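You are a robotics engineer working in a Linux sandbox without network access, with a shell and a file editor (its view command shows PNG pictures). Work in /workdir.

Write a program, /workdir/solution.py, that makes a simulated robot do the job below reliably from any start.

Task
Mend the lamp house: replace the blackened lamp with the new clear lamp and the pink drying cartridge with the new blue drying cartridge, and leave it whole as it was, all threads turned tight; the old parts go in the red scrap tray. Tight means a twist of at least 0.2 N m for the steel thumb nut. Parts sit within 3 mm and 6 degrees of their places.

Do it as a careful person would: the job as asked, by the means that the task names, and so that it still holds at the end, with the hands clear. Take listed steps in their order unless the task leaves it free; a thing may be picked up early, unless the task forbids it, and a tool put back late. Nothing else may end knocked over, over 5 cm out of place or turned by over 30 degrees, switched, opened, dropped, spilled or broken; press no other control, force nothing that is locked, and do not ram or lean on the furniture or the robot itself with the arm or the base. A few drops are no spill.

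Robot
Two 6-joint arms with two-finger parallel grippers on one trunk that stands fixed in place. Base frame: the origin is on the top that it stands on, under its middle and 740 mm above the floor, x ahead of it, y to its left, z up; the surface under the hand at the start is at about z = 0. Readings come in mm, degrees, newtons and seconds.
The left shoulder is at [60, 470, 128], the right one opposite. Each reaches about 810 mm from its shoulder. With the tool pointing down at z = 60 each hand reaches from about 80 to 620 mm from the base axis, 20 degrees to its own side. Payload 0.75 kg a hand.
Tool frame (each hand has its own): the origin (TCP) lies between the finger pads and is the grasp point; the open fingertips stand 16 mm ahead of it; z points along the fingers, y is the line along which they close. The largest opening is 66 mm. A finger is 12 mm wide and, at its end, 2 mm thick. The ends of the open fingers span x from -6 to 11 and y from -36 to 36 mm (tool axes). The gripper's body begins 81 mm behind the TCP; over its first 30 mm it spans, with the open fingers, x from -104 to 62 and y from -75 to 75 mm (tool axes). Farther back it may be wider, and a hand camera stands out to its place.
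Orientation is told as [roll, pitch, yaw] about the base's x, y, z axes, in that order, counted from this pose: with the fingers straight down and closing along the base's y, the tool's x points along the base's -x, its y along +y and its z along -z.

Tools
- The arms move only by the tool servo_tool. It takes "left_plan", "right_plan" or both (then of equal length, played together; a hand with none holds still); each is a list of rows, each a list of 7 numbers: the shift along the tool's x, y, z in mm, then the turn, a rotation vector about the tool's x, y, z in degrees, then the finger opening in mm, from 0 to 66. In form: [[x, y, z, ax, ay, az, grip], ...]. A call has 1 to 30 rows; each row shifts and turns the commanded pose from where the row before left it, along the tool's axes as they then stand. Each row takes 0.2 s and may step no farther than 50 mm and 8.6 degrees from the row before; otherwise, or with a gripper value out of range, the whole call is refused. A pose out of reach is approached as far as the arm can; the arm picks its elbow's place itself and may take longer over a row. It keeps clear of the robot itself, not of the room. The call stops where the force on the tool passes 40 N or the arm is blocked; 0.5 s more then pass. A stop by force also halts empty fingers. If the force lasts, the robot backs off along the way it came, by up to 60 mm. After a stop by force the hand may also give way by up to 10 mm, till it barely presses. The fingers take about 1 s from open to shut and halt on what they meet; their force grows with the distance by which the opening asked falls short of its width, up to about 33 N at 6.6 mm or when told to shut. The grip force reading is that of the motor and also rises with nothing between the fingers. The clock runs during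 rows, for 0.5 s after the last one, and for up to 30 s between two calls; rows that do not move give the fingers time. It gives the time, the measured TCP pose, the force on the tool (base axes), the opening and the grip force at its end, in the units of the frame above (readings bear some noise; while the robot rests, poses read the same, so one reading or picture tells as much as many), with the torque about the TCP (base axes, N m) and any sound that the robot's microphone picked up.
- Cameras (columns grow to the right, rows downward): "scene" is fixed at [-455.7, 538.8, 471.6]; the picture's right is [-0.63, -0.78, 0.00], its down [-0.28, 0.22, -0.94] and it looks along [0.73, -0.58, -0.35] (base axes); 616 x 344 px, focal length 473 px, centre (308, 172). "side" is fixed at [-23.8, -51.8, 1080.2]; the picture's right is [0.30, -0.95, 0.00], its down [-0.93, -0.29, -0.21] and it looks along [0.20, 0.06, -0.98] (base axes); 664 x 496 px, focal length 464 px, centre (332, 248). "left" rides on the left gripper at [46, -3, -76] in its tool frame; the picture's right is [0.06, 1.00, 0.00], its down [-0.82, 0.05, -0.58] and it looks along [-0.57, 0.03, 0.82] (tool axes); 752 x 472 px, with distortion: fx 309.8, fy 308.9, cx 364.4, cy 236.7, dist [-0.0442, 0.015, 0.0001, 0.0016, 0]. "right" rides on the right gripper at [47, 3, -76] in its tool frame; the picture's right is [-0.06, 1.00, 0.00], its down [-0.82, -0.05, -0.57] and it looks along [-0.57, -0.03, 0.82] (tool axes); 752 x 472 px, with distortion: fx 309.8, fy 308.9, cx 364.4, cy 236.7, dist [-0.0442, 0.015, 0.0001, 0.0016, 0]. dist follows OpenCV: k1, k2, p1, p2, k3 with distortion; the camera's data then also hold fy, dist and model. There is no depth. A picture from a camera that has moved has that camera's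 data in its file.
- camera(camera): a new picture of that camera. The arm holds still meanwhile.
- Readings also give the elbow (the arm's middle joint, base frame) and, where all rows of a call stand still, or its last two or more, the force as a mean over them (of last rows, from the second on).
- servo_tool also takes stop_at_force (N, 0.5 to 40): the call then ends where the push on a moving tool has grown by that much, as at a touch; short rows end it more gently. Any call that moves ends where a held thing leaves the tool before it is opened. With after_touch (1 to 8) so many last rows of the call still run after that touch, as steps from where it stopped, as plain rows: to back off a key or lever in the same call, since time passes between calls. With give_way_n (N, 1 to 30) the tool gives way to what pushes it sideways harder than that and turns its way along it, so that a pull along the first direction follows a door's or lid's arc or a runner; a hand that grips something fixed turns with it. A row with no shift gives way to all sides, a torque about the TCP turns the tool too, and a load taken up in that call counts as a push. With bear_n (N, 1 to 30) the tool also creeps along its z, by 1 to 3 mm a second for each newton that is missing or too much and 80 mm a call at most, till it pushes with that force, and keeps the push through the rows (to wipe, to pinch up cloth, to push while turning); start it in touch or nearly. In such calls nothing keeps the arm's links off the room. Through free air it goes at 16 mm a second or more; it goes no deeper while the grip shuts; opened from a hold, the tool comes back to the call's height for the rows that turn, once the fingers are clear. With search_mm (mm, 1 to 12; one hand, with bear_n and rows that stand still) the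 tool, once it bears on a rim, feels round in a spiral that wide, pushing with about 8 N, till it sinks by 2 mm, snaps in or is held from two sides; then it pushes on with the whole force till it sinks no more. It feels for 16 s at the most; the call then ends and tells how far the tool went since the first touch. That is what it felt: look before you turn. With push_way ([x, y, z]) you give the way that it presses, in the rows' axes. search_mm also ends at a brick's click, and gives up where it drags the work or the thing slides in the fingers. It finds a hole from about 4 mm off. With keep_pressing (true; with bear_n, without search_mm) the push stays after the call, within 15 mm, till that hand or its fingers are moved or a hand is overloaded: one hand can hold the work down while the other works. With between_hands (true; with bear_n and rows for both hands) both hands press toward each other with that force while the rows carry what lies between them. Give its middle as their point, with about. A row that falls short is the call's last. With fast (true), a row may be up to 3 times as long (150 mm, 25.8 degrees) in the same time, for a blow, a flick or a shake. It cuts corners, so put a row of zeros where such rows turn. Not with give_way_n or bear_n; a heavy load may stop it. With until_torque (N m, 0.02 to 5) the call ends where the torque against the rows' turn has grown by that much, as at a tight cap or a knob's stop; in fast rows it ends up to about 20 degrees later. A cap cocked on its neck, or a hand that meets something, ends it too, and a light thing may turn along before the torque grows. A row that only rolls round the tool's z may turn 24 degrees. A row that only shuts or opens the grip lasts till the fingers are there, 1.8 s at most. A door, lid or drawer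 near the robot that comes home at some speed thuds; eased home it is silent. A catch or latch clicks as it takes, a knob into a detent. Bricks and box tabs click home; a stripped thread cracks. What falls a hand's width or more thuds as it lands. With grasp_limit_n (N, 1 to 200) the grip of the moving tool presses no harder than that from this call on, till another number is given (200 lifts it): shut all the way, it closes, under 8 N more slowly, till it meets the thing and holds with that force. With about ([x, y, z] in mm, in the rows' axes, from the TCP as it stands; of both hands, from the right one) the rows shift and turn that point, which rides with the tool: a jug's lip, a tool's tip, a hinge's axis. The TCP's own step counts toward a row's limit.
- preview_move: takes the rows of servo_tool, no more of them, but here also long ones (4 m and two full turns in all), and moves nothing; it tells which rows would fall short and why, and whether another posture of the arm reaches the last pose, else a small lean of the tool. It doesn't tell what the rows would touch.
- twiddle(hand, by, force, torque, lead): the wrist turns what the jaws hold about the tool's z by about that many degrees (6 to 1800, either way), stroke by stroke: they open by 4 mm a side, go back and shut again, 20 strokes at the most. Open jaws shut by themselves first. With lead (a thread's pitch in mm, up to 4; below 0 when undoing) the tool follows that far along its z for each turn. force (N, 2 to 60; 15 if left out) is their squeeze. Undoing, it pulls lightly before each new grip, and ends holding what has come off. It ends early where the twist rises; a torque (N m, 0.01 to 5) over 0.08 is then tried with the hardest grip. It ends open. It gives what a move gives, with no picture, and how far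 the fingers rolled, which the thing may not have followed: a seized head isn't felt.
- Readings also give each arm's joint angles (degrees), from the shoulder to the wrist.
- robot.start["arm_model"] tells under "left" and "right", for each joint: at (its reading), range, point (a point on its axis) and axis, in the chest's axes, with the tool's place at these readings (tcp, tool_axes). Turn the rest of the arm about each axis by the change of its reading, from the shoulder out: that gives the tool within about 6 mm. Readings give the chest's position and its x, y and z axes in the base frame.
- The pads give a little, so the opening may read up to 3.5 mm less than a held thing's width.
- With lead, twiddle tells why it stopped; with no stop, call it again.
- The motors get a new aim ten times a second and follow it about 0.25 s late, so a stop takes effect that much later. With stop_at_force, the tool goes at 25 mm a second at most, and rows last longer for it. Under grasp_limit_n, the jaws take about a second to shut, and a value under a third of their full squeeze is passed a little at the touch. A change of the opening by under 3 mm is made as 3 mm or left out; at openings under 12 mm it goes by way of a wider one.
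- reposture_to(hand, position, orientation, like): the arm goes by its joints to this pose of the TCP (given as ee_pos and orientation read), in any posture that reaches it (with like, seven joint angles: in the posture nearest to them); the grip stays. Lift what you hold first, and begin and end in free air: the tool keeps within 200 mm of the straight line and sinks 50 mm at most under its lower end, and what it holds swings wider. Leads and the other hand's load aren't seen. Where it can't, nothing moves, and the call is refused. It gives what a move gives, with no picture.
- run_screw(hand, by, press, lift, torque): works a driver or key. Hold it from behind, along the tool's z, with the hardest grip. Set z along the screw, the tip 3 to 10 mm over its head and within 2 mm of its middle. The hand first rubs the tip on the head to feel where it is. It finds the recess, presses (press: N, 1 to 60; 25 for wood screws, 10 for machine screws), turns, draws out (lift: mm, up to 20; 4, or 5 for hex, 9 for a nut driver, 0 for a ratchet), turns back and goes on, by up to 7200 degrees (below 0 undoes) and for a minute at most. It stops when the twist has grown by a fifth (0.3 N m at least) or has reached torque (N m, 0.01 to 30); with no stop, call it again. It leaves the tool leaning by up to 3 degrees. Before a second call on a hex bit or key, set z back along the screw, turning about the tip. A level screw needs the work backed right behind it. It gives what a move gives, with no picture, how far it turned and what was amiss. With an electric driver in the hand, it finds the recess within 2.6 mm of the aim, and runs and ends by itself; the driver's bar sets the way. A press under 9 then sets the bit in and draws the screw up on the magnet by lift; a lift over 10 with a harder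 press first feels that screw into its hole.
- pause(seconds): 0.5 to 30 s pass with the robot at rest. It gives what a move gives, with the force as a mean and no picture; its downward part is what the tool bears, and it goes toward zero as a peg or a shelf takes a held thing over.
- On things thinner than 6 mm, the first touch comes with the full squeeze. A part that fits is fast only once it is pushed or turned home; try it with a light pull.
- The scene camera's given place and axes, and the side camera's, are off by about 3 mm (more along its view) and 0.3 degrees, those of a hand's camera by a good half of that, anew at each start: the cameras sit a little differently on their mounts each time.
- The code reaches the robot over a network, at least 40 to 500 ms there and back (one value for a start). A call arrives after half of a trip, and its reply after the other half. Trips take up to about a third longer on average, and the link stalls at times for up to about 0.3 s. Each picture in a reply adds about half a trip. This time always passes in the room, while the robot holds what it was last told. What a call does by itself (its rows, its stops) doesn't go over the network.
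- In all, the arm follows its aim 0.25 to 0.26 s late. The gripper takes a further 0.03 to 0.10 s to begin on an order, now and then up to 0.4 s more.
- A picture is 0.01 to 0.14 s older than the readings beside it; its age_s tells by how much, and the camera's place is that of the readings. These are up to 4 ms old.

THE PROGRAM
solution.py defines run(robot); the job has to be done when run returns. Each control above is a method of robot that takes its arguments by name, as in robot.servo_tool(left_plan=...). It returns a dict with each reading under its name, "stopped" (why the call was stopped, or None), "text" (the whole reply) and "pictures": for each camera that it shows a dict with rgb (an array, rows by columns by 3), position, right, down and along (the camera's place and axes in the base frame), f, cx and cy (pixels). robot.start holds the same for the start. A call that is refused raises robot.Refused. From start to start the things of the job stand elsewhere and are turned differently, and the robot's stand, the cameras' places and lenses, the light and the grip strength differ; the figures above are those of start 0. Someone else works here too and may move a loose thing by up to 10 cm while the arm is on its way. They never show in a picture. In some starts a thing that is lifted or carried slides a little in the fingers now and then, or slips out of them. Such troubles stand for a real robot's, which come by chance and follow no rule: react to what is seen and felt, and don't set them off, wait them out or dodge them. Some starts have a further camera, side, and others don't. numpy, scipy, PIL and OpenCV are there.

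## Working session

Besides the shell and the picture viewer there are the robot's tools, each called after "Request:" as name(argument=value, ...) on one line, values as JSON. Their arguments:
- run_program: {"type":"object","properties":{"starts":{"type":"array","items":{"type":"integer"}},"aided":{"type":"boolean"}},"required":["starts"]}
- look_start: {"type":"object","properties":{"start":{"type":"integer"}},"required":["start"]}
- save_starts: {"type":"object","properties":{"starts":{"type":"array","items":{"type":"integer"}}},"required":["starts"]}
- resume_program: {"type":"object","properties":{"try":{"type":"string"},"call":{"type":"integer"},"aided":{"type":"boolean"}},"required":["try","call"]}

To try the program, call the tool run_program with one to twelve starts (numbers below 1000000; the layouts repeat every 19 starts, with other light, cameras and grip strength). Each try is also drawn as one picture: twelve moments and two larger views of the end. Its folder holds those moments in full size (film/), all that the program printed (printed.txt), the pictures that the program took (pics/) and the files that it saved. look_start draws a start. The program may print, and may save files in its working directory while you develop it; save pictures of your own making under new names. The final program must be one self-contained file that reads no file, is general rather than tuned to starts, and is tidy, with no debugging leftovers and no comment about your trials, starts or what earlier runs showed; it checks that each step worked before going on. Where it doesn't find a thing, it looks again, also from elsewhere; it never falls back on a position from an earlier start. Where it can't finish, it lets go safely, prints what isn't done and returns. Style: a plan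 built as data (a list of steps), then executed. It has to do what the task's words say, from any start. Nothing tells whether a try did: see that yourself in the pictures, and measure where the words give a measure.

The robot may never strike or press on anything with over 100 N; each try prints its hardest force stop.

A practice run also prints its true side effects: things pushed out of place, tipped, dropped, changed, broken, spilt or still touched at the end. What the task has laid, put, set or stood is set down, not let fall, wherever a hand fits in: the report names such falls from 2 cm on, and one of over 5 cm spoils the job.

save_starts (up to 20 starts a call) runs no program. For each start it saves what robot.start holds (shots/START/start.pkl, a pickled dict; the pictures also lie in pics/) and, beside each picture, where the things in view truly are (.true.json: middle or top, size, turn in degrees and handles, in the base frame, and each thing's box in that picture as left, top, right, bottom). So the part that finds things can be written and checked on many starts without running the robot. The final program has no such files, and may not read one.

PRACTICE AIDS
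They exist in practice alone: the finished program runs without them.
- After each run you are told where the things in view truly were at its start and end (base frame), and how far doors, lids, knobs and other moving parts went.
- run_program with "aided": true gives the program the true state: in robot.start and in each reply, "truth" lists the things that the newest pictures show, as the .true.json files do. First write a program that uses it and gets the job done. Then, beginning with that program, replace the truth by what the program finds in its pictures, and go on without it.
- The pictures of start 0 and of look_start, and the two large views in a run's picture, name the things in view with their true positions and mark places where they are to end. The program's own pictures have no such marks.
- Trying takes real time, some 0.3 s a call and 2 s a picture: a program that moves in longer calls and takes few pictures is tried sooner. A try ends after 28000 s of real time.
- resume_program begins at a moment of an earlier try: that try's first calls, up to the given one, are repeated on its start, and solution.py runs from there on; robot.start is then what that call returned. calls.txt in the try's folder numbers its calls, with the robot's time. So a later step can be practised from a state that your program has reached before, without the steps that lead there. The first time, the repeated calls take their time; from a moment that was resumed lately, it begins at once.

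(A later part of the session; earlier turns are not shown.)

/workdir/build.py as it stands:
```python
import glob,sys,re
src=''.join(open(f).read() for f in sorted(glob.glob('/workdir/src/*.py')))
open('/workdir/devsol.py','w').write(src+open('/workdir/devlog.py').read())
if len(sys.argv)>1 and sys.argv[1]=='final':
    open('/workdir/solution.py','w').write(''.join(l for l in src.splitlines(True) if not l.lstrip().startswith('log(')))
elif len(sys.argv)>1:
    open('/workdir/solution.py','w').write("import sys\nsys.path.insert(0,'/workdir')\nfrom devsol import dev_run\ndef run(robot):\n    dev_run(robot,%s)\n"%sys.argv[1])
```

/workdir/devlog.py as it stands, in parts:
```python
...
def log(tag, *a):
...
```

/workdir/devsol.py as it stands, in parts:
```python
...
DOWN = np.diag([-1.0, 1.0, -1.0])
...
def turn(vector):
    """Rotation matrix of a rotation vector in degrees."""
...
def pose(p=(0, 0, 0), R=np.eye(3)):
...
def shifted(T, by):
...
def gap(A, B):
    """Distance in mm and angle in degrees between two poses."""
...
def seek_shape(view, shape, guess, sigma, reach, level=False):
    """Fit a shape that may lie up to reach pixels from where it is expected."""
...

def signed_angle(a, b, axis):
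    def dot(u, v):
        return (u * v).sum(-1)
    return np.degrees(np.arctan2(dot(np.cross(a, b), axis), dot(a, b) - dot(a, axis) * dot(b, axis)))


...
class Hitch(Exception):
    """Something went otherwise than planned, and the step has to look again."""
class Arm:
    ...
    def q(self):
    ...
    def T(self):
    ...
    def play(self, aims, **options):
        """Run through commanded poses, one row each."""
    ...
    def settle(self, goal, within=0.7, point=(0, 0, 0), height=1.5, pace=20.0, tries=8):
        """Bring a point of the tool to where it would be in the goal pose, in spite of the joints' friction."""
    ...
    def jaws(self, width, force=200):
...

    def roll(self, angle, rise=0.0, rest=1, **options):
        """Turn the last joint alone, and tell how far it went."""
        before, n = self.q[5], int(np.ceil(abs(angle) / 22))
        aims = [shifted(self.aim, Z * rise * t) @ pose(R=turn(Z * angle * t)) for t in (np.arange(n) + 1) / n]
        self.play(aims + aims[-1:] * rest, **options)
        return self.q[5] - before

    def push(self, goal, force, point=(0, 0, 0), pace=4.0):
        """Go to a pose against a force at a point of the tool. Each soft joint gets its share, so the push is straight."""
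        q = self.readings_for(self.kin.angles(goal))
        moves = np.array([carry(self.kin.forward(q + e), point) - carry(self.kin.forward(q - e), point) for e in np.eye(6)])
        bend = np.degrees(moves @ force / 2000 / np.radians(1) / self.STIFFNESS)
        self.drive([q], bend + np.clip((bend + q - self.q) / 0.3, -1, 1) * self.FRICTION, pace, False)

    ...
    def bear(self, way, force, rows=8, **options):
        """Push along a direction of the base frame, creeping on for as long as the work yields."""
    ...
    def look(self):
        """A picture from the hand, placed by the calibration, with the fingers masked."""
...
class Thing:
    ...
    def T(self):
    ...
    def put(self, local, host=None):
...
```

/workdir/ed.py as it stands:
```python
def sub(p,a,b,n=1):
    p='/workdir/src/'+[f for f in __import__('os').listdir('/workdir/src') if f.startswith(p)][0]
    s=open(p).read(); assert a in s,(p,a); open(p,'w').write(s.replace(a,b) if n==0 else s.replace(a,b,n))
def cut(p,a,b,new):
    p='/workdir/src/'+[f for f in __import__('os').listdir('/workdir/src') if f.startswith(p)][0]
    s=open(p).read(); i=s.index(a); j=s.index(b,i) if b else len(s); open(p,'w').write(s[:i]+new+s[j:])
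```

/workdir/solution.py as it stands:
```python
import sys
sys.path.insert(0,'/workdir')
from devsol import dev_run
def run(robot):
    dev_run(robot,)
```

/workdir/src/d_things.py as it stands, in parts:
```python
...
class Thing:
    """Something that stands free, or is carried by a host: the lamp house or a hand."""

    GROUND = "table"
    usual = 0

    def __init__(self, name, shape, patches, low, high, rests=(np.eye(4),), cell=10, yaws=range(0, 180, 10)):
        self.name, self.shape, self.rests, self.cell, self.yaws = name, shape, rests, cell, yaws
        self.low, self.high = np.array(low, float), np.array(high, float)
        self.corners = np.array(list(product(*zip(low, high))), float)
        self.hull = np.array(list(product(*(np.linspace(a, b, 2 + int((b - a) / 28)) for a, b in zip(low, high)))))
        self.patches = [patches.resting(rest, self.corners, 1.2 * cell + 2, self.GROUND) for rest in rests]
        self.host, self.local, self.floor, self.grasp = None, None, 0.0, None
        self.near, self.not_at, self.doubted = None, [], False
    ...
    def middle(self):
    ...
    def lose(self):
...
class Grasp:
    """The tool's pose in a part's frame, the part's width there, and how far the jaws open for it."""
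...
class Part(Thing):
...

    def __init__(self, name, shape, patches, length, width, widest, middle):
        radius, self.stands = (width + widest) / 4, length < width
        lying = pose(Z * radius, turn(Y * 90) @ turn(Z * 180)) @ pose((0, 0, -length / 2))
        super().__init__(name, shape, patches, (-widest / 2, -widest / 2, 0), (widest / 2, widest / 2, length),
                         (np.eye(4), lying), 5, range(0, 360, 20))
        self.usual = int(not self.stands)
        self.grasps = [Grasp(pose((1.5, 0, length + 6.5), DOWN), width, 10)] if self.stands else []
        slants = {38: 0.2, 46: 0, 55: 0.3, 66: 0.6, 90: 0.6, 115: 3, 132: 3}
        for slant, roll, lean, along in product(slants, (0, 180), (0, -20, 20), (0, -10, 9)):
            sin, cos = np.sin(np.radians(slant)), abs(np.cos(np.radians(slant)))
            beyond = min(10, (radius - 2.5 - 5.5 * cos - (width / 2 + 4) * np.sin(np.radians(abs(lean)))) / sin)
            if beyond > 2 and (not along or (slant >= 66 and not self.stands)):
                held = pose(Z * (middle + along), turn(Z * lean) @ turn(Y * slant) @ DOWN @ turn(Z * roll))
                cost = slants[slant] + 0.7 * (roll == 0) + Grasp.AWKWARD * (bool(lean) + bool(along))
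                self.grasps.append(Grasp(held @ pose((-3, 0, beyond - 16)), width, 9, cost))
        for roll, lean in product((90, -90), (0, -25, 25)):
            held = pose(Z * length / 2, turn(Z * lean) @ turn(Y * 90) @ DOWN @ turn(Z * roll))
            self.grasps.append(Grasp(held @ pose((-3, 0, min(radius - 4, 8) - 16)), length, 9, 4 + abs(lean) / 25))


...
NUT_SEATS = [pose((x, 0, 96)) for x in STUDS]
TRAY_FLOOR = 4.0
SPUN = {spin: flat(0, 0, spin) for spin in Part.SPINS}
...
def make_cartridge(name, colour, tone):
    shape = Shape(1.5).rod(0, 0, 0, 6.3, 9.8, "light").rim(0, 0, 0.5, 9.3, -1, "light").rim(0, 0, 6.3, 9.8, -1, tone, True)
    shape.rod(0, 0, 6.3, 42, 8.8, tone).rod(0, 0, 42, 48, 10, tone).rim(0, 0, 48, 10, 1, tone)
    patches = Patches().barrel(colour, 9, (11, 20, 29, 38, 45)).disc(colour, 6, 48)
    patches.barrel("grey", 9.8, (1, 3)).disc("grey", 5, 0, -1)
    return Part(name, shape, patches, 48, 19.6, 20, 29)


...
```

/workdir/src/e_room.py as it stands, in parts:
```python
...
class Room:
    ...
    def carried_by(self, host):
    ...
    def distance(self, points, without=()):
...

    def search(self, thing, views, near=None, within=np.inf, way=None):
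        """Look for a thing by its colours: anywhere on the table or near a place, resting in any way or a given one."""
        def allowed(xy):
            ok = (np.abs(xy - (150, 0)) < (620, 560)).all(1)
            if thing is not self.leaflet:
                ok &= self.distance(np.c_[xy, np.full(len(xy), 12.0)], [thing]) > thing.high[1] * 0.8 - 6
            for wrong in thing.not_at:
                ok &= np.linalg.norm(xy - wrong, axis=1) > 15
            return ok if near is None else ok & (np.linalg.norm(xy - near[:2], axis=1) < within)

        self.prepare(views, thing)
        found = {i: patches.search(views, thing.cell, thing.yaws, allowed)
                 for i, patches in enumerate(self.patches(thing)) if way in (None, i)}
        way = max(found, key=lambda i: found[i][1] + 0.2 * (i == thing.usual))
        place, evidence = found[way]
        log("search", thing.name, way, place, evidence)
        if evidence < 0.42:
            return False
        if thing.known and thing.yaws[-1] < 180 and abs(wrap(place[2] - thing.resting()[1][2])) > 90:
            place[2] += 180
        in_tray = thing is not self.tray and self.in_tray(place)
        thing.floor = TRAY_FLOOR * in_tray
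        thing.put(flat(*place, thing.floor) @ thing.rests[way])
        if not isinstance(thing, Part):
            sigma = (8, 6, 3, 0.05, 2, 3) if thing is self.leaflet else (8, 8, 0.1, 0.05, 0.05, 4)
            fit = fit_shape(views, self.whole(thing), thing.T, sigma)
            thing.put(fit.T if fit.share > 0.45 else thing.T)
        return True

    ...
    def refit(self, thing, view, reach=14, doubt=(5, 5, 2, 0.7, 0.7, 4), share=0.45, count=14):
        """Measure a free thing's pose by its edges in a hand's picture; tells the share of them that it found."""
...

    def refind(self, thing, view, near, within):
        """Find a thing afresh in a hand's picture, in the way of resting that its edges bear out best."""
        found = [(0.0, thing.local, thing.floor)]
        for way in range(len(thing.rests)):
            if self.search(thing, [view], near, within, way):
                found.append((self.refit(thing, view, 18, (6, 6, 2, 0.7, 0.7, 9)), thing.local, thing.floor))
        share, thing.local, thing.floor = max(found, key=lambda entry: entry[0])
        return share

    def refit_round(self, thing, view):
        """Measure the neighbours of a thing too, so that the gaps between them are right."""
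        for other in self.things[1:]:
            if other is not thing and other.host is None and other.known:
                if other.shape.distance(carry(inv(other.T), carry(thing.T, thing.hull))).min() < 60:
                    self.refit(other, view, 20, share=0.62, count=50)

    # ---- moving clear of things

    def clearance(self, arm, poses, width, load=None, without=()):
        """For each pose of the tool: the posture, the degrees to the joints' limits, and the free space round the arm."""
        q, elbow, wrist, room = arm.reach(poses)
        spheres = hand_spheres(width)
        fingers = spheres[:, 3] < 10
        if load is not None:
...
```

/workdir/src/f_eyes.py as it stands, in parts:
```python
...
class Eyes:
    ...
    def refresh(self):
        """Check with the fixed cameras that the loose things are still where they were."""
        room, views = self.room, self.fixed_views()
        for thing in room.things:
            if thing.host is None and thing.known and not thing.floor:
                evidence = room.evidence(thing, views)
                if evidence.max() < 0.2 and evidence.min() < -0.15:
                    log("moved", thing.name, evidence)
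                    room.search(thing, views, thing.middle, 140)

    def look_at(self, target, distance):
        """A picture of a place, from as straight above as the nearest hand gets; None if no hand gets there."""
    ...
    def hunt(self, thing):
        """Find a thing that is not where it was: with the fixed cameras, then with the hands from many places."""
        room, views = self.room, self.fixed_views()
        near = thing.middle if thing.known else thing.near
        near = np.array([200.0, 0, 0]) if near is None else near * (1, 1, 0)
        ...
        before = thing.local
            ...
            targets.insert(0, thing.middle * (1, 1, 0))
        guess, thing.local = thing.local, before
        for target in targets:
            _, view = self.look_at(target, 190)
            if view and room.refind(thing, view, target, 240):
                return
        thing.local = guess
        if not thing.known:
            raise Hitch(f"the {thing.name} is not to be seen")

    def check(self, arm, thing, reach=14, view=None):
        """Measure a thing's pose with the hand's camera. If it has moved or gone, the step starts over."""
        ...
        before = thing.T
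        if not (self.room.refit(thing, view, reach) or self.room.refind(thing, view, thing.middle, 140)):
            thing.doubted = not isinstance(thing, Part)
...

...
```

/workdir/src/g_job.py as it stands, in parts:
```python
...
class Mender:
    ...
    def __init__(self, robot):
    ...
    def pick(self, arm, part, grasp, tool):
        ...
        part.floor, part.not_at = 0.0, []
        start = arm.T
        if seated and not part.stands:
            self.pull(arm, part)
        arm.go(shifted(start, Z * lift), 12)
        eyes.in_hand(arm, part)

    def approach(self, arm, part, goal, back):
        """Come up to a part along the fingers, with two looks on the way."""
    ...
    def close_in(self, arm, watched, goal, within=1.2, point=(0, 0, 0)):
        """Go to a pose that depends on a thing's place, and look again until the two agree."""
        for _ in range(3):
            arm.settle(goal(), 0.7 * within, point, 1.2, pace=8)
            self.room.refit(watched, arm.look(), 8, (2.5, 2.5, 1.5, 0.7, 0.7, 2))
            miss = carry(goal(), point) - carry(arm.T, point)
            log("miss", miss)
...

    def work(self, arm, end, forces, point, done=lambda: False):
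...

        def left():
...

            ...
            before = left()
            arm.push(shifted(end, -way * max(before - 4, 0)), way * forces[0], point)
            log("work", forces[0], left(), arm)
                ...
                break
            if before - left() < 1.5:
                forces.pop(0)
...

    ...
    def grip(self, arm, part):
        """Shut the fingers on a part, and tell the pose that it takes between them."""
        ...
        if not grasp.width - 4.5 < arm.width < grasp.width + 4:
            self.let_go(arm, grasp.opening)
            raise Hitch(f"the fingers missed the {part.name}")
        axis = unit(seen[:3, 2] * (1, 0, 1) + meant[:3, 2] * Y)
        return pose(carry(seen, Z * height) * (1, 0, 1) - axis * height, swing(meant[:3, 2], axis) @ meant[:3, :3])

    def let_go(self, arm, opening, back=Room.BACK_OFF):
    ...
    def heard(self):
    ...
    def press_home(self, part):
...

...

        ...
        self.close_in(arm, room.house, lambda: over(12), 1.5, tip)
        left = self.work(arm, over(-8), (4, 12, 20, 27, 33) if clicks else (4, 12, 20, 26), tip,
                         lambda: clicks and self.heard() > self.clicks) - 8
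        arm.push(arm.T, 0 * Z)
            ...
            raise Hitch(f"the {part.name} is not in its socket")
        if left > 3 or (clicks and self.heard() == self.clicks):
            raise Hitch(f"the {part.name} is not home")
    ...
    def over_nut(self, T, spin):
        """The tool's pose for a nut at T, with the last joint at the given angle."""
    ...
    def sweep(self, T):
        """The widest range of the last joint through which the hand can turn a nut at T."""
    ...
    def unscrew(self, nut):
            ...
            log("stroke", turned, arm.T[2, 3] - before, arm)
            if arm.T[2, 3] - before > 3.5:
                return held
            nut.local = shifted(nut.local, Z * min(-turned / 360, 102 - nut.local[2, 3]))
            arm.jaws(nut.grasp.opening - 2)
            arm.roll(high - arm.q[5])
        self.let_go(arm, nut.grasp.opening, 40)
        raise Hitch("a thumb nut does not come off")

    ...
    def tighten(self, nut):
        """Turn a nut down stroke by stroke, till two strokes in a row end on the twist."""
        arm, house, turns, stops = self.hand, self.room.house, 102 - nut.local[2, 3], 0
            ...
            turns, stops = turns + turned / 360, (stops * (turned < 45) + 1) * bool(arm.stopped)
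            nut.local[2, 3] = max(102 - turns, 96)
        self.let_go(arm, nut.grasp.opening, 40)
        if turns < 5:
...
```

Request:
run_program(starts=[0,1,2,8,9,10], aided=true)

```text
start 0: the program ran to its end; ended at 1170 s after 605 calls; force stops 1, the hardest at 44 N; side effects: none; picture: runs/037_start0/film.png
truly, at the start (base frame, mm): lamp house base middle [140.0, 173.0, 52.0], turned -88.0 degrees; lamp hood middle [145.0, 173.0, 75.0], turned -88.0 degrees; blue drying cartridge middle [168.0, -30.0, 10.0], turned 14.0 degrees; clear lamp middle [237.0, -293.0, 14.0], turned 1.0 degrees; steel thumb nut middle [144.0, 221.0, 104.0], turned -88.0 degrees; steel thumb nut middle [147.0, 125.0, 104.0], turned -88.0 degrees; lamp scrap top [30.0, -240.0, 4.0], turned -90.0 degrees; leaflet middle [405.0, 113.0, 133.0], turned -78.0 degrees; spares holder middle [189.0, -295.0, 10.0], turned -63.0 degrees; leaflet middle [389.0, -890.0, 133.0], turned -90.0 degrees
truly, at the end (base frame, mm): lamp house base middle [143.0, 194.0, 52.0], turned -93.0 degrees; lamp hood middle [148.0, 194.0, 75.0], turned -93.0 degrees; steel thumb nut middle [145.0, 146.0, 104.0], turned 56.0 degrees; steel thumb nut middle [151.0, 242.0, 104.0], turned 16.0 degrees; blackened lamp middle [29.0, -203.0, 18.0], turned 141.0 degrees; pink drying cartridge middle [31.0, -255.0, 14.0], turned 90.0 degrees; lamp scrap top [31.0, -232.0, 4.0], turned -90.0 degrees; spares holder middle [187.0, -296.0, 10.0], turned -64.0 degrees; leaflet middle [405.0, 113.0, 133.0], turned -78.0 degrees
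fit the clear lamp: the clear lamp has moved
put on and tighten a thumb nut: the fingers missed the thumb nut
DONE
calls 605 wall 1155 cpu 78

start 1: the program ran to its end; ended at 1088 s after 658 calls; force stops 1, the hardest at 40 N; side effects: none; picture: runs/037_start1/film.png
truly, at the start (base frame, mm): lamp house base middle [185.0, 109.0, 52.0], turned -24.0 degrees; lamp hood middle [188.0, 114.0, 75.0], turned -24.0 degrees; blue drying cartridge middle [63.0, -77.0, 10.0], turned -68.0 degrees; clear lamp middle [159.0, -95.0, 14.0], turned 153.0 degrees; steel thumb nut middle [144.0, 133.0, 104.0], turned -24.0 degrees; steel thumb nut middle [231.0, 95.0, 104.0], turned -24.0 degrees; lamp scrap top [80.0, -240.0, 4.0], turned -90.0 degrees; leaflet middle [437.0, -71.0, 133.0], turned -88.0 degrees; spares holder middle [230.0, -240.0, 10.0], turned -90.0 degrees; red scrap tray middle [80.0, -240.0, 15.0], turned -90.0 degrees
truly, at the end (base frame, mm): lamp house base middle [311.0, 107.0, 52.0], turned -60.0 degrees; lamp hood middle [315.0, 108.0, 75.0], turned -60.0 degrees; steel thumb nut middle [117.0, 240.0, 9.0], turned -31.0 degrees; steel thumb nut middle [291.0, 151.0, 104.0], turned -7.0 degrees; blackened lamp middle [75.0, -232.0, 18.0], turned -10.0 degrees; pink drying cartridge middle [79.0, -288.0, 14.0], turned 89.0 degrees; lamp scrap top [80.0, -239.0, 4.0], turned -90.0 degrees; leaflet middle [480.0, -82.0, 133.0], turned -97.0 degrees; spares holder middle [230.0, -240.0, 10.0], turned -90.0 degrees; red scrap tray middle [80.0, -239.0, 15.0], turned -90.0 degrees
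put on and tighten a thumb nut: the fingers missed the thumb nut
put on and tighten a thumb nut: the lamp house has moved
put on and tighten a thumb nut: the left arm was stopped: stopped in row 3 (left hand): the force on the tool passed its limit at 40 N (the readings are from after the stop); the commanded pose is now the measured one
put on and tighten a thumb nut: the fingers missed the thumb nut
put on and tighten a thumb nut: the lamp house has moved
put on and tighten a thumb nut: the fingers missed the thumb nut
FAILED 14 put on and tighten a thumb nut
calls 658 wall 1115 cpu 79

start 2: the program ran to its end; ended at 441 s after 228 calls; force stops 0; side effects: none; picture: runs/037_start2/film.png
truly, at the start (base frame, mm): lamp house base middle [127.0, 194.0, 52.0], turned -101.0 degrees; lamp hood middle [131.0, 193.0, 75.0], turned -101.0 degrees; blue drying cartridge middle [107.0, 38.0, 10.0], turned -1.0 degrees; clear lamp middle [90.0, -118.0, 14.0], turned -124.0 degrees; steel thumb nut middle [140.0, 240.0, 104.0], turned -101.0 degrees; steel thumb nut middle [123.0, 146.0, 104.0], turned -101.0 degrees; lamp scrap top [30.0, -240.0, 4.0], turned -90.0 degrees; spares holder middle [180.0, -240.0, 10.0], turned -90.0 degrees; leaflet middle [378.0, -68.0, 133.0], turned -88.0 degrees; leaflet middle [389.0, -890.0, 133.0], turned -90.0 degrees
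truly, at the end (base frame, mm): lamp house base middle [126.0, 197.0, 52.0], turned -100.0 degrees; lamp hood middle [131.0, 196.0, 75.0], turned -100.0 degrees; blue drying cartridge middle [107.0, 38.0, 10.0], turned -1.0 degrees; clear lamp middle [90.0, -118.0, 14.0], turned -124.0 degrees; steel thumb nut middle [96.0, 353.0, 9.0], turned -131.0 degrees; steel thumb nut middle [178.0, 328.0, 9.0], turned 151.0 degrees; lamp scrap top [30.0, -240.0, 4.0], turned -90.0 degrees; spares holder middle [180.0, -240.0, 10.0], turned -90.0 degrees; leaflet middle [378.0, -68.0, 133.0], turned -88.0 degrees; red scrap tray middle [30.0, -240.0, 15.0], turned -90.0 degrees
take off a thumb nut: the fingers missed the thumb nut
take off a thumb nut: the fingers missed the thumb nut
take off a thumb nut: the fingers missed the thumb nut
take off a thumb nut: the fingers missed the thumb nut
take off a thumb nut: the fingers missed the thumb nut
take off a thumb nut: the fingers missed the thumb nut
FAILED 6 take off a thumb nut
calls 228 wall 485 cpu 73

start 8: the program ran to its end; ended at 1024 s after 482 calls; force stops 3, the hardest at 44 N; side effects: none; picture: runs/037_start8/film.png
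truly, at the start (base frame, mm): lamp house base middle [45.0, 164.0, 52.0], turned -49.0 degrees; lamp hood middle [48.0, 167.0, 75.0], turned -49.0 degrees; blue drying cartridge middle [129.0, 3.0, 10.0], turned -142.0 degrees; clear lamp middle [290.0, 19.0, 14.0], turned 14.0 degrees; steel thumb nut middle [17.0, 203.0, 104.0], turned -49.0 degrees; steel thumb nut middle [80.0, 131.0, 104.0], turned -49.0 degrees; lamp scrap top [30.0, -240.0, 4.0], turned -90.0 degrees; spares holder middle [180.0, -240.0, 10.0], turned -90.0 degrees; leaflet middle [434.0, 50.0, 133.0], turned -90.0 degrees; leaflet middle [389.0, -890.0, 133.0], turned -90.0 degrees
truly, at the end (base frame, mm): lamp house base middle [53.0, 169.0, 52.0], turned -41.0 degrees; lamp hood middle [57.0, 173.0, 75.0], turned -41.0 degrees; steel thumb nut middle [-94.0, 150.0, 9.0], turned -76.0 degrees; steel thumb nut middle [-64.0, 269.0, 9.0], turned -76.0 degrees; blackened lamp middle [29.0, -266.0, 18.0], turned -98.0 degrees; pink drying cartridge middle [29.0, -219.0, 14.0], turned -91.0 degrees; lamp scrap top [30.0, -240.0, 4.0], turned -90.0 degrees; spares holder middle [180.0, -240.0, 10.0], turned -90.0 degrees; red scrap tray middle [30.0, -240.0, 15.0], turned -90.0 degrees
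fit the blue cartridge: the blue cartridge is not home
fit the blue cartridge: the blue cartridge is not home
put on and tighten a thumb nut: the thumb nut is not where it was
put on and tighten a thumb nut: the thumb nut is not where it was
put on and tighten a thumb nut: the thumb nut has moved
put on and tighten a thumb nut: the thumb nut has moved
put on and tighten a thumb nut: the thumb nut has moved
put on and tighten a thumb nut: the thumb nut is not where it was
FAILED 14 put on and tighten a thumb nut
calls 482 wall 1006 cpu 120

start 9: the program ran to its end; ended at 963 s after 561 calls; force stops 0; side effects: none; picture: runs/037_start9/film.png
truly, at the start (base frame, mm): lamp house base middle [212.0, 113.0, 52.0], turned -113.0 degrees; lamp hood middle [216.0, 111.0, 75.0], turned -113.0 degrees; blue drying cartridge middle [270.0, -38.0, 10.0], turned -99.0 degrees; clear lamp middle [149.0, -28.0, 14.0], turned 108.0 degrees; steel thumb nut middle [235.0, 155.0, 104.0], turned -113.0 degrees; steel thumb nut middle [198.0, 67.0, 104.0], turned -113.0 degrees; lamp scrap top [80.0, -240.0, 4.0], turned -90.0 degrees; leaflet middle [435.0, 13.0, 133.0], turned -92.0 degrees; spares holder middle [230.0, -240.0, 10.0], turned -90.0 degrees; red scrap tray middle [80.0, -240.0, 15.0], turned -90.0 degrees
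truly, at the end (base frame, mm): lamp house base middle [205.0, 119.0, 52.0], turned -117.0 degrees; lamp hood middle [209.0, 117.0, 75.0], turned -117.0 degrees; steel thumb nut middle [231.0, 159.0, 104.0], turned 39.0 degrees; blackened lamp middle [90.0, -225.0, 18.0], turned -177.0 degrees; pink drying cartridge middle [81.0, -289.0, 14.0], turned -60.0 degrees; lamp scrap top [79.0, -235.0, 4.0], turned -90.0 degrees; leaflet middle [435.0, 13.0, 133.0], turned -92.0 degrees; spares holder middle [230.0, -240.0, 10.0], turned -90.0 degrees; red scrap tray middle [79.0, -235.0, 15.0], turned -90.0 degrees
take off a thumb nut: the thumb nut has slipped out
put on and tighten a thumb nut: there is no way to carry the thumb nut there
put on and tighten a thumb nut: the thumb nut has moved
put on and tighten a thumb nut: there is no way to carry the thumb nut there
put on and tighten a thumb nut: the thumb nut has moved
put on and tighten a thumb nut: the thumb nut has moved
put on and tighten a thumb nut: the thumb nut has moved
FAILED 15 put on and tighten a thumb nut
calls 561 wall 1017 cpu 87

start 10: the program ran to its end; ended at 1098 s after 615 calls; force stops 4, the hardest at 49 N; side effects: none; picture: runs/037_start10/film.png
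truly, at the start (base frame, mm): lamp house base middle [59.0, 188.0, 52.0], turned -100.0 degrees; lamp hood middle [64.0, 187.0, 75.0], turned -100.0 degrees; blue drying cartridge middle [158.0, 32.0, 10.0], turned -149.0 degrees; clear lamp middle [342.0, -182.0, 14.0], turned 7.0 degrees; steel thumb nut middle [72.0, 234.0, 104.0], turned -100.0 degrees; steel thumb nut middle [55.0, 140.0, 104.0], turned -100.0 degrees; lamp scrap top [30.0, -240.0, 4.0], turned -90.0 degrees; leaflet middle [367.0, 124.0, 133.0], turned -106.0 degrees; spares holder middle [180.0, -240.0, 10.0], turned -90.0 degrees; leaflet middle [389.0, -890.0, 133.0], turned -90.0 degrees
truly, at the end (base frame, mm): lamp house base middle [69.0, 217.0, 52.0], turned -111.0 degrees; lamp hood middle [74.0, 215.0, 75.0], turned -111.0 degrees; steel thumb nut middle [-91.0, 122.0, 9.0], turned -166.0 degrees; steel thumb nut middle [91.0, 260.0, 104.0], turned -4.0 degrees; blackened lamp middle [33.0, -216.0, 18.0], turned 156.0 degrees; pink drying cartridge middle [33.0, -284.0, 14.0], turned -119.0 degrees; lamp scrap top [31.0, -239.0, 4.0], turned -90.0 degrees; leaflet middle [367.0, 124.0, 133.0], turned -106.0 degrees; spares holder middle [180.0, -240.0, 10.0], turned -90.0 degrees; red scrap tray middle [31.0, -239.0, 15.0], turned -90.0 degrees
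put the pink cartridge in the tray: the blackened lamp is not where it was
put on and tighten a thumb nut: a thumb nut does not take the thread
put on and tighten a thumb nut: the left arm was stopped: stopped in row 5 (left hand): the force on the tool passed its limit at 49 N (the readings are from after the stop); the commanded pose is now the measured one
put on and tighten a thumb nut: the left arm was stopped: stopped in row 3 (left hand): the force on the tool passed its limit at 40 N (the readings are from after the stop); the commanded pose is now the measured one
put on and tighten a thumb nut: the left arm was stopped: stopped in row 2 (left hand): the force on the tool passed its limit at 44 N (the readings are from after the stop); the commanded pose is now the measured one
put on and tighten a thumb nut: the fingers missed the thumb nut
put on and tighten a thumb nut: the lamp house is not where it was
FAILED 14 put on and tighten a thumb nut
calls 615 wall 1123 cpu 80
```

```bash
cd /workdir
f(){ sed -n "/STEP $2/,\$p" runs/037_start$1/log.txt | grep "stroke\|tug\|grip\|HITCH\|refit lamp" | sed 's/refit lamp house fit/H/; s/thumb nut//; s/  */ /g; s/\[ /[/g; s/^\[\([0-9]*\)|[0-9]*\]/\1/' | awk '/ H /{h=$0; sub(/\[.*@/,"@",h); next} {if(h)print h; h=""; print}' | cut -c1-100; }; f 1 14 | sed -n '1,44p'
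```

```text
435 H 0.52/60 @[193.2 127. -0.2]
441 grip 24.60
456 H 0.78/169 @[194.5 126. -1.1]
459 first stroke 329.77 -1.50 p[147.8 144.4 123.8] w24.2 F[-2.1 1.7 3.5] M[-0.16, 0.11, 0.12] 
460 tug 0.09 p[147.8 144.5 123.9] w24.2 F[-1.4 -0.1 -5.7] M[-0.35, -0.01, 0.08] 
471 H 0.69/246 @[193.2 126.9 0. ]
472 grip 24.60
473 stroke 329.55 0.72 p[147.7 144.1 124.9] w24.6 F[-0.4 2. 2.8] M[-0.02, -0.1, 0.13] 
478 H 0.69/247 @[193.1 126.7 0.2]
479 grip 24.60
480 stroke 329.31 1.63 p[148. 145.9 121.8] w24.6 F[-1.2 -1.6 0.9] M[0.03, 0.05, 0.07] 
490 H 0.69/245 @[193.1 127.9 0.1]
491 grip 24.60
492 stroke 329.49 2.55 p[147.6 147.6 122.7] w24.6 F[0.4 -1.6 -0.4] M[-0.02, 0.0, 0.11] 
498 H 0.69/244 @[192.6 128.7 0.4]
499 grip 24.60
500 stroke 329.36 3.46 p[147.1 151.2 120.3] w24.6 F[-0.6 -0.3 4.3] M[0.15, 0.0, 0.12] 
509 H 0.69/240 @[191.8 130.4 0.3]
510 grip 24.60
511 stroke 329.47 4.38 p[147.5 151.7 120.3] w24.6 F[0.4 -3.6 0.6] M[-0.04, 0.1, 0.08] 
518 H 0.69/240 @[191.8 131.3 0.2]
519 grip 24.60
520 stroke 272.26 5.29 p[146.2 151.5 120.5] w25.0 F[-1.2 1.1 -0.4] M[-0.06, -0.04, -0.24] 
528 H 0.69/240 @[191.7 132. 0.3]
529 grip 24.60
530 stroke 249.74 6.05 p[162. 162.1 121.8] w0.0 F[0.6 -1.6 1.5] M[0.0, 0.02, -0.07] 
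541 H 0.25/81 @[197.3 138.5 -0.8]
542 grip 0.00
544 HITCH the fingers missed the 
546 H 0.73/251 @[235. 123.2 -0.1]
546 HITCH the lamp house has moved
556 H 0.62/186 @[234.2 123.2 -0. ]
557 grip 25.00
558 stroke 48.28 6.00 p[196.4 149.7 119.1] w24.6 F[0.5 -1.1 0.5] M[-0.01, -0.05, -0.18] 
563 H 0.63/191 @[234.4 123.2 -0.1]
564 grip 25.00
565 stroke 79.82 6.13 p[195.8 148. 119.8] w24.6 F[0.3 1.6 -0.9] M[-0.1, -0.05, -0.19] 
569 H 0.64/194 @[234.3 123.1 0.2]
570 grip 25.00
571 stroke 48.99 6.36 p[195.8 149.3 119.5] w24.6 F[-0.3 -1. 0.6] M[0.08, -0.06, -0.19] 
577 H 0.63/189 @[234.3 123.1 0.3]
578 grip 25.00
579 stroke 50.44 6.49 p[195.5 149.1 119.7] w24.6 F[0.3 -1. 0.4] M[0.02, -0.03, -0.25] 
584 H 0.62/188 @[234.6 123.2 0.1]
```

```bash
cd /workdir && g(){ sed -n "/STEP $2/,\$p" runs/037_start$1/log.txt | grep -v "miss\|refit lamp\|stroke\|grip thumb nut 2[345]" | sed 's/thumb nut//; s/  */ /g; s/\[ /[/g; s/ M\[.*//; s/\(fit [0-9./]*\) .*@/\1 @/' | cut -c1-105; }; g 2 6 | sed -n '2,13p'; echo; g 8 14 | sed -n '2,12p'; echo; g 9 6 | sed -n '2,9p'; g 9 15 | sed -n '2,7p'
```

```text
[103|126] plan left g0 c0.0->[60. 300. 0.] 5.30
[105|128] refit fit 0.94/107 @[181.2 329.9 -0.1] T:err[3.2 1.8 -0.6] tilt 0.2/0
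[105|128] approach 5.73 7.44
[164|194] grip 0.00
[168|199] plan left g0 c0.0->[-90. 90. 0.] 8.96
[170|201] refit fit 0.93/113 @[180.9 329.9 -0.1] T:err[2.9 1.8 -0.6] tilt 0.2/0
[170|201] approach 6.09 10.85
[176|206] grip 0.00
[180|211] plan left g0 c0.0->[-90. 90. 0.] 12.96
[182|213] refit fit 0.90/117 @[181.2 329.9 -0.3] T:err[3.2 1.9 -0.8] tilt 0.2/0
[182|213] approach 5.91 10.91
[190|220] grip 0.00

[452|500] plan left g0 c0.0->[25. 204. 93.]H 1.16
[454|502] refit fit 0.05/7 @[-56.4 285. 0.8] T:err[7.6 16. 0.3] tilt 0.0/0
[454|502] search 0 [-132.5 308.1 136. ] 0.83
[454|502] refit fit 0.07/10 @[-133.6 307.8 -0. ] T:err[-69.6 38.8 -0.5] tilt 0.0/0
[454|502] search 1 [-131.3 307.5 39.8] 0.83
[454|502] refit fit 0.13/18 @[-135.8 294.1 13. ] T:err[-64.7 29.8 4. ] tilt 90.0/0
[454|502] HITCH the is not where it was
[456|504] search 0 [-7.3 231.5 185.3] 0.93
[458|506] search 0 [-92.3 146.5 30.4] 0.83
[458|506] refit fit 0.53/81 @[-91.5 150.6 -0.4] T:err[2.6 0.6 -0.9] tilt 0.1/0
[458|506] search 1 [-92.5 148.5 298.3] 0.83

[123|150] plan left g0 c0.0->[-60. 120. 0.] 3.34
[125|152] refit blue cartridge fit 0.00/0 @[267.2 -59.6 9.9] T:err[-1.7 2.4 -0.1] tilt 90.0/90
[125|152] refit clear lamp fit 0.79/125 @[127.8 -42.4 16. ] T:err[3.7 -1.7 1.9] tilt 90.0/92
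[125|152] refit fit 0.00/0 @[209.9 268.5 0. ] T:err[7.9 -2.5 -0.5] tilt 0.0/0
[125|152] approach 3.39 3.32
[170|201] ! stopped in row 17 (left hand): the held thing left the tool
[171|201] HITCH the has slipped out
[175|208] search 0 [350.4 135.8 209.7] 1.34
[539|588] plan None inf
[541|590] refit fit 0.46/42 @[357.2 125.9 -0.3] T:err[126.2 -33.1 -95.8] tilt 0.1/0
[541|590] HITCH there is no way to carry the there
[543|592] plan None inf
[545|594] refit fit 0.41/32 @[358.1 127.1 0.1] T:err[127.1 -31.9 -95.4] tilt 0.0/0
[545|594] search 0 [352.4 170.4 248.1] 0.55
```

```bash
cd /workdir && grep -a "^\[1[4-6][0-9]|" runs/037_start2/log.txt | grep "stroke\|grip\|!" | sed 's/  */ /g' | cut -c1-110 | tail -7; grep "^\[1[67][0-9]|" runs/037_start9/log.txt | grep "stroke\|grip\|!" | sed 's/  */ /g' | cut -c1-110 | tail -4; python3 mont.py v/a.png 3 450 runs/037_start8/pics/502_left.png runs/037_start9/pics/590_*.png runs/037_start2/pics/194_left.png
```

```text
[144|172] grip thumb nut 24.10
[145|172] stroke -329.47 1.11 p[141.6 243. 127.8] w24.1 F[ 0.9 -2. -3.4] M[-0.04, -0.04, -0.08] 
[150|178] grip thumb nut 24.40
[151|178] stroke -329.11 3.42 p[140.2 248.8 128.1] w24.4 F[ 0. 1.2 -5. ] M[-0.1, -0.1, -0.05] 
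[164|194] grip thumb nut 0.00
[163|193] stroke -329.74 0.86 p[236.9 155.9 124.6] w24.4 F[ 3.5 -2.3 -3.2] M[0.08, -0.05, -0.07] 
[169|201] grip thumb nut 24.40
[170|201] ! stopped in row 17 (left hand): the held thing left the tool
[170|201] stroke -325.92 5.08 p[236.4 155.4 130.8] w0.0 F[ 0.6 -0.9 -0.1] M[0.11, -0.01, 0.08] 
```

View /workdir/v/a.png

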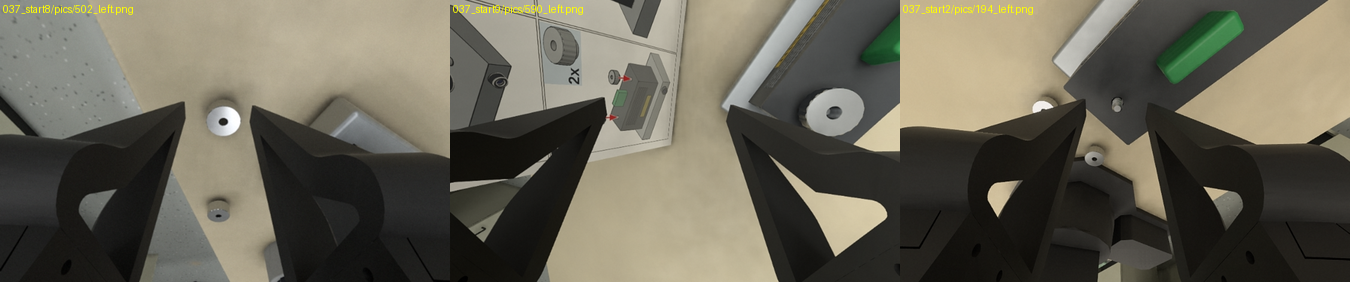

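```bash
cd /workdir
grep -c " moved " runs/037_start*/log.txt | tr '\n' ' ' | sed 's/runs.037_//g; s/.log.txt//g'; echo; grep -A1 " moved [a-z]" runs/037_start8/log.txt | grep -v "^--" | cut -c1-70 | head -6; sed -n '/STEP 12/,/STEP 13/p' runs/037_start8/log.txt | sed -n '/mark/,$p' | grep "work\|pressed\|search" | sed 's/  */ /g; s/ p\[.* F/ F/; s/ M\[.*//' | cut -c1-60 | head -18 | paste - - 
```

```text
start0:0 start1:1 start10:0 start2:0 start8:8 start9:0 
[119|147] moved thumb nut [-0.5  0. ]
[119|147] search thumb nut 0 [-59.8 295.  313.7] 0.59
[206|242] moved thumb nut [-0.2 -1.7]
[206|242] search thumb nut 1 [-65.2 272.1  66.2] 1.19
[262|302] moved clear lamp [-0.2  0.1]
[262|302] search clear lamp 1 None 0.00
[363|407] work 3 14.97 F[ 1.1 -1.9 2.9]	[364|407] work 3 14.06 F[ 1.3 -3.1 11.1]
[365|407] work 8 10.46 F[ 0.9 -2.9 14.7]	[366|407] work 8 8.85 F[ 2.1 -2.8 16. ]
[367|407] work 8 7.24 F[ 2.1 -3.1 16.4]	[368|407] work 8 6.45 F[ 1.4 -1. 18.3]
[369|407] work 13 2.84 F[ 0.8 -4.1 21.4]	[370|407] work 13 2.83 F[ 2.9 -4.6 25.1]
[371|407] work 18 2.83 F[ 1.9 -4.3 31.4]	[380|425] work 4 14.68 F[ 0. -1. 2.6]
[381|425] work 4 11.45 F[ 0.2 1. 13.6]	[382|425] work 4 11.55 F[-1.1 2.1 18.7]
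[383|425] work 12 11.46 F[-1.9 5.6 28.5]	[384|425] work 20 11.46 F[-0.9 7.2 36.1]
[385|425] work 26 11.15 F[ 0.1 1.9 -1. ]	[387|425] pressed 3.15 0
[394|439] work 4 12.03 F[-1. -0.2 2.6]	[395|439] work 4 11.33 F[-0.7 2.1 18.2]
```

```bash
cd /workdir && sed -n '/STEP 14/,$p' runs/037_start10/log.txt | sed -n '/mark/,$p' | grep "work\|stroke\|tug\|!\|in hand" | sed 's/  */ /g; s/thumb nut//' | cut -c1-125 | head -10
```

```text
[444|486] work 2 11.04 p[ 72.9 238.9 126.1] w24.5 F[ 0.4 -1.2 2.1] M[0.04, -0.09, 0.07] 
[445|486] work 2 9.63 p[ 72.6 238. 124.7] w24.4 F[ 1.3 3.9 15.1] M[0.16, -0.1, -0.09] 
[446|486] first stroke 328.27 0.10 p[ 71.7 238.6 124.8] w24.4 F[-1.3 1.8 6.4] M[0.06, 0.01, 0.13] 
[447|486] tug 8.32 p[ 71.3 243. 133.2] w24.4 F[ 0.8 -1.1 -4. ] M[-0.06, 0.06, 0.03] 
[454|497] in hand  fit 0.65/64 [-2.3 -0.1 0.9] [ 0.1 -3.9 0. ] @[ 71.4 233. 134.9] T:err[ 2.3 -0.6 1.4] tilt 3.6/4
[456|499] in hand  fit 0.74/75 [ 1. -0.1 -1. ] [ 0.1 -2.3 0. ] @[ 71.6 236.3 124.7] T:err[2.5 0. 0.2] tilt 2.1/0
[461|503] work 2 9.47 p[ 73.3 240.6 124.6] w24.4 F[-1.5 4.6 6.3] M[-0.03, -0.13, 0.08] 
[462|503] work 2 8.98 p[ 73.3 240.4 124.1] w24.4 F[-0.1 8.9 23. ] M[0.23, -0.02, -0.1] 
[463|503] first stroke 325.64 -5.24 p[ 72.2 239.5 118.9] w24.5 F[-1. 1.4 10.1] M[0.2, -0.01, 0.13] 
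[464|503] tug 0.21 p[ 72.2 241.9 119.1] w24.5 F[ -0.7 -4.3 -13.6] M[-0.01, -0.22, 0.04] 
```

```bash
cd /workdir && python3 - <<'E'
from ed import *
sub('d','Grasp(pose((1.5, 0, length + 6.5), DOWN), width, 10)','Grasp(pose((PAD, 0, length + 6), DOWN), width, 10)')
sub('c','''def signed_angle''','''PAD = 3.0


def signed_angle''')
cut('c','''    def roll(self''','''    def push(self''','''    def roll(self, angle, rise=0.0, rest=1, pace=22, **options):
        """Turn what lies between the middles of the pads about the tool's z, and tell how far the wrist went."""
        before, n = self.q[5], max(int(np.ceil(abs(angle) / pace)), 1)
        aims = [shifted(self.aim, Z * rise * t) @ pose(PAD * X, turn(Z * angle * t)) @ pose(-PAD * X) for t in (np.arange(n) + 1) / n]
        self.play(aims + aims[-1:] * rest, **options)
        return self.q[5] - before

''')
sub('d','''    usual = 0
''','''    usual, sure = 0, 0.5
''')
sub('d','''def __init__(self, name, shape, patches, length, width, widest, middle):
''','''def __init__(self, name, shape, patches, length, width, widest, middle, sure=0.58):
''')
sub('d','self.usual = int(not self.stands)','self.usual, self.sure = int(not self.stands), sure')
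sub('d','48, 19.6, 20, 29)','48, 19.6, 20, 29, 0.45)')
sub('e','''def search(self, thing, views, near=None, within=np.inf, way=None):''','''def search(self, thing, views, near=None, within=np.inf, way=None, but=()):''')
sub('e','''            for wrong in thing.not_at:
                ok &= np.linalg.norm(xy - wrong, axis=1) > 15''','''            for wrong in [*thing.not_at, *but]:
                ok &= np.linalg.norm(xy - wrong, axis=1) > 22''')
cut('e','''    def refind(self''','''    def refit_round''','''    def refind(self, thing, view, near, within):
        """Find a thing afresh in a hand's picture: of the likely places and ways of resting, the one its edges bear out."""
        def rate(reach, doubt):
            share = self.refit(thing, view, reach, (doubt, doubt, 2, 0.7, 0.7, 9), thing.sure, 35)
            apart = thing.host is not None or self.distance(thing.middle[None], [thing])[0] > 4
            found.append((share * apart, thing.local, thing.floor))

        found, tried = [(0.0, thing.local, thing.floor)], []
        if thing.known:
            rate(100, 35)
        while len(tried) < 8 and max(entry[0] for entry in found) < thing.sure + 0.08:
            spots = []
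            for way in range(len(thing.rests)):
                if self.search(thing, [view], near, within, way, tried):
                    spots.append(thing.middle[:2])
                    rate(24, 7)
            if not spots:
                break
            tried += spots
        share, thing.local, thing.floor = max(found, key=lambda entry: entry[0])
        return share

''')
sub('f','''            if thing.host is None and thing.known and not thing.floor:''','''            if thing.host is None and thing.known and not isinstance(thing, Part):''')
sub('f','that the loose things are still','that the larger things are still')
sub('f','''        guess, thing.local = thing.local, before
        for target in targets:
            _, view = self.look_at(target, 190)
            if view and room.refind(thing, view, target, 240):
                return
        thing.local = guess
        if not thing.known:
            raise''','''        thing.local = before
        for target in targets:
            _, view = self.look_at(target, 190)
            if view and room.refind(thing, view, target, 240):
                return
        if not thing.known:
            raise''')
sub('f','''    def check(self, arm, thing, reach=14, view=None):''','''    def check(self, arm, thing, reach=14, view=None, **options):''')
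sub('f','self.room.refit(thing, view, reach) or','self.room.refit(thing, view, reach, **options) or')
sub('g','''            self.room.refit(watched, arm.look(), 8, (2.5, 2.5, 1.5, 0.7, 0.7, 2))
''','''            if self.room.carried_by(arm):
                self.room.refit(watched, arm.look(), 8, doubt, count=60)
            else:
                self.eyes.check(arm, watched, 10, doubt=doubt)
''')
sub('g','''        for _ in range(3):
            arm.settle(goal(), 0.7''','''        doubt = (2.5, 2.5, 1.5, 0.7, 0.7, 2)
        for _ in range(3):
            arm.settle(goal(), 0.7''')
sub('g','max(before - 4, 0)','max(before - 3.2, 0)')
sub('g','if before - left() < 1.5:','if before - left() < 1.1:')
sub('g','''            self.let_go(arm, grasp.opening)
            raise Hitch(f"the fingers missed''','''            self.let_go(arm, grasp.opening)
            if part.host and seek_shape(arm.look(), part.shape, part.T, (3, 3, 3, 1, 1, 1), 14).share < 0.4:
                part.lose()
            raise Hitch(f"the fingers missed''')
sub('g','''(4, 12, 20, 27, 33) if clicks else (4, 12, 20, 26), tip,
                         lambda: clicks and self.heard() > self.clicks) - 8''','''(4, 11, 17, 23, 29, 35), tip,
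                         lambda: self.heard() > self.clicks if clicks else arm.force[2] > 29) - 8''')
sub('g','if left > 3 or (clicks','if left > 5.5 or (clicks')
sub('g','''            if arm.T[2, 3] - before > 3.5:
                return held
''','''            if arm.T[2, 3] - before > 1.6 or nut.local[2, 3] > 100.6:
                arm.bear(Z, 3, 10)
                log("tug", arm.T[2, 3] - before, arm)
            if arm.T[2, 3] - before > 4:
                return held
''')
sub('g','''        start = arm.T
        turned = arm.roll(self.sweep(house.T @ seat)[1] - arm.q[5], bear_n=3, until_torque=0.3)
''','''        start = arm.T
        if self.room.troubles.count((nut, arm, nut.grasp)) > 2:
            arm.bear(-Z, 3, search_mm=4)
            log("searched", arm.stopped)
        turned = arm.roll(self.sweep(house.T @ seat)[1] - arm.q[5], bear_n=3, until_torque=0.22)
''')
cut('g','''        """Turn a nut down stroke by stroke''','''        self.let_go(arm, nut.grasp.opening, 40)
        if turns < 5:''','''        """Turn a nut down stroke by stroke till the twist stops it, and a short turn in a new grip stops too."""
        arm, house, turns, stops = self.hand, self.room.house, 102 - nut.local[2, 3], 0
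        low, high = self.sweep(nut.T)
        if gap(arm.T, self.over_nut(nut.T, low))[0] > 12:
            arm.grip = nut.grasp.opening
            self.approach(arm, nut, lambda: self.over_nut(nut.T, low), 40)
        while stops < 2 and turns < 9:
            angle, pace = (32, 3) if stops else (high - low, 22 if turns + (high - low) / 360 < 5.6 else 10)
            first = np.clip(arm.q[5], low, high - angle)
            arm.jaws(nut.grasp.opening - 2)
            arm.roll(first - arm.q[5])
            self.close_in(arm, house, lambda: self.over_nut(nut.T, first), 1.3)
            self.grip(arm, nut)
            turned = arm.roll(angle, -angle / 360, 2, pace, until_torque=TIGHT)
            log("stroke", turned, turns, arm)
            turns, stops = turns + turned / 360, (stops + 1) * bool(arm.stopped)
            nut.local[2, 3] = max(102 - turns, 96)
''')
sub('g','until_torque=0.22','until_torque=TIGHT')
sub('d','TRAY_FLOOR = 4.0','TRAY_FLOOR, TIGHT = 4.0, 0.21')
E
grep -n "nut.local\[2, 3\] = " src/g_job.py; python3 - <<'E'
from ed import *
sub('g','            nut.local[2, 3] = max(102 - turns, 96)\n','            nut.put(pose(np.r_[nut.local[:2, 3], max(102 - turns, 96)]), house)\n')
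E
ls runs/037_start1/*.pkl | tail -5 | tr '\n' ' '; python3 build.py "state='/workdir/runs/037_start1/$(cd runs/037_start1; ls state_*_step14.pkl)'"; ls runs/037_start1/state_*_step14.pkl
```

```text
388:            nut.local[2, 3] = max(102 - turns, 96)
runs/037_start1/state_431_step14.pkl runs/037_start1/state_456_mount.pkl runs/037_start1/state_658_end.pkl runs/037_start1/state_6_step1.pkl runs/037_start1/state_8_step2.pkl runs/037_start1/state_431_step14.pkl
```

Request:
resume_program(try="runs/037_start1", call=431, aided=true)

```text
start 1: the program ran to its end; ended at 1785 s after 615 calls; force stops 1, the hardest at 43 N; side effects: none; picture: runs/038_start1/film.png
truly, at the start (base frame, mm): lamp house base middle [185.0, 109.0, 52.0], turned -24.0 degrees; lamp hood middle [188.0, 114.0, 75.0], turned -24.0 degrees; blue drying cartridge middle [63.0, -77.0, 10.0], turned -68.0 degrees; clear lamp middle [159.0, -95.0, 14.0], turned 153.0 degrees; steel thumb nut middle [144.0, 133.0, 104.0], turned -24.0 degrees; steel thumb nut middle [231.0, 95.0, 104.0], turned -24.0 degrees; lamp scrap top [80.0, -240.0, 4.0], turned -90.0 degrees; leaflet middle [437.0, -71.0, 133.0], turned -88.0 degrees; spares holder middle [230.0, -240.0, 10.0], turned -90.0 degrees; red scrap tray middle [80.0, -240.0, 15.0], turned -90.0 degrees
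truly, at the end (base frame, mm): lamp house base middle [205.0, 156.0, 52.0], turned 4.0 degrees; lamp hood middle [206.0, 161.0, 75.0], turned 4.0 degrees; steel thumb nut middle [253.0, 165.0, 104.0], turned -8.0 degrees; steel thumb nut middle [157.0, 158.0, 104.0], turned 87.0 degrees; blackened lamp middle [75.0, -232.0, 18.0], turned -10.0 degrees; pink drying cartridge middle [79.0, -288.0, 14.0], turned 89.0 degrees; lamp scrap top [80.0, -239.0, 4.0], turned -90.0 degrees; spares holder middle [230.0, -240.0, 10.0], turned -90.0 degrees; red scrap tray middle [80.0, -239.0, 15.0], turned -90.0 degrees
put on and tighten a thumb nut: a thumb nut jams before it is down
put on and tighten a thumb nut: the left arm was stopped: stopped in row 3 (left hand): the force on the tool passed its limit at 43 N (the readings are from after the stop); the commanded pose is now the measured one
put on and tighten a thumb nut: a thumb nut jams before it is down
DONE
calls 1046 wall 1275 cpu 45
```

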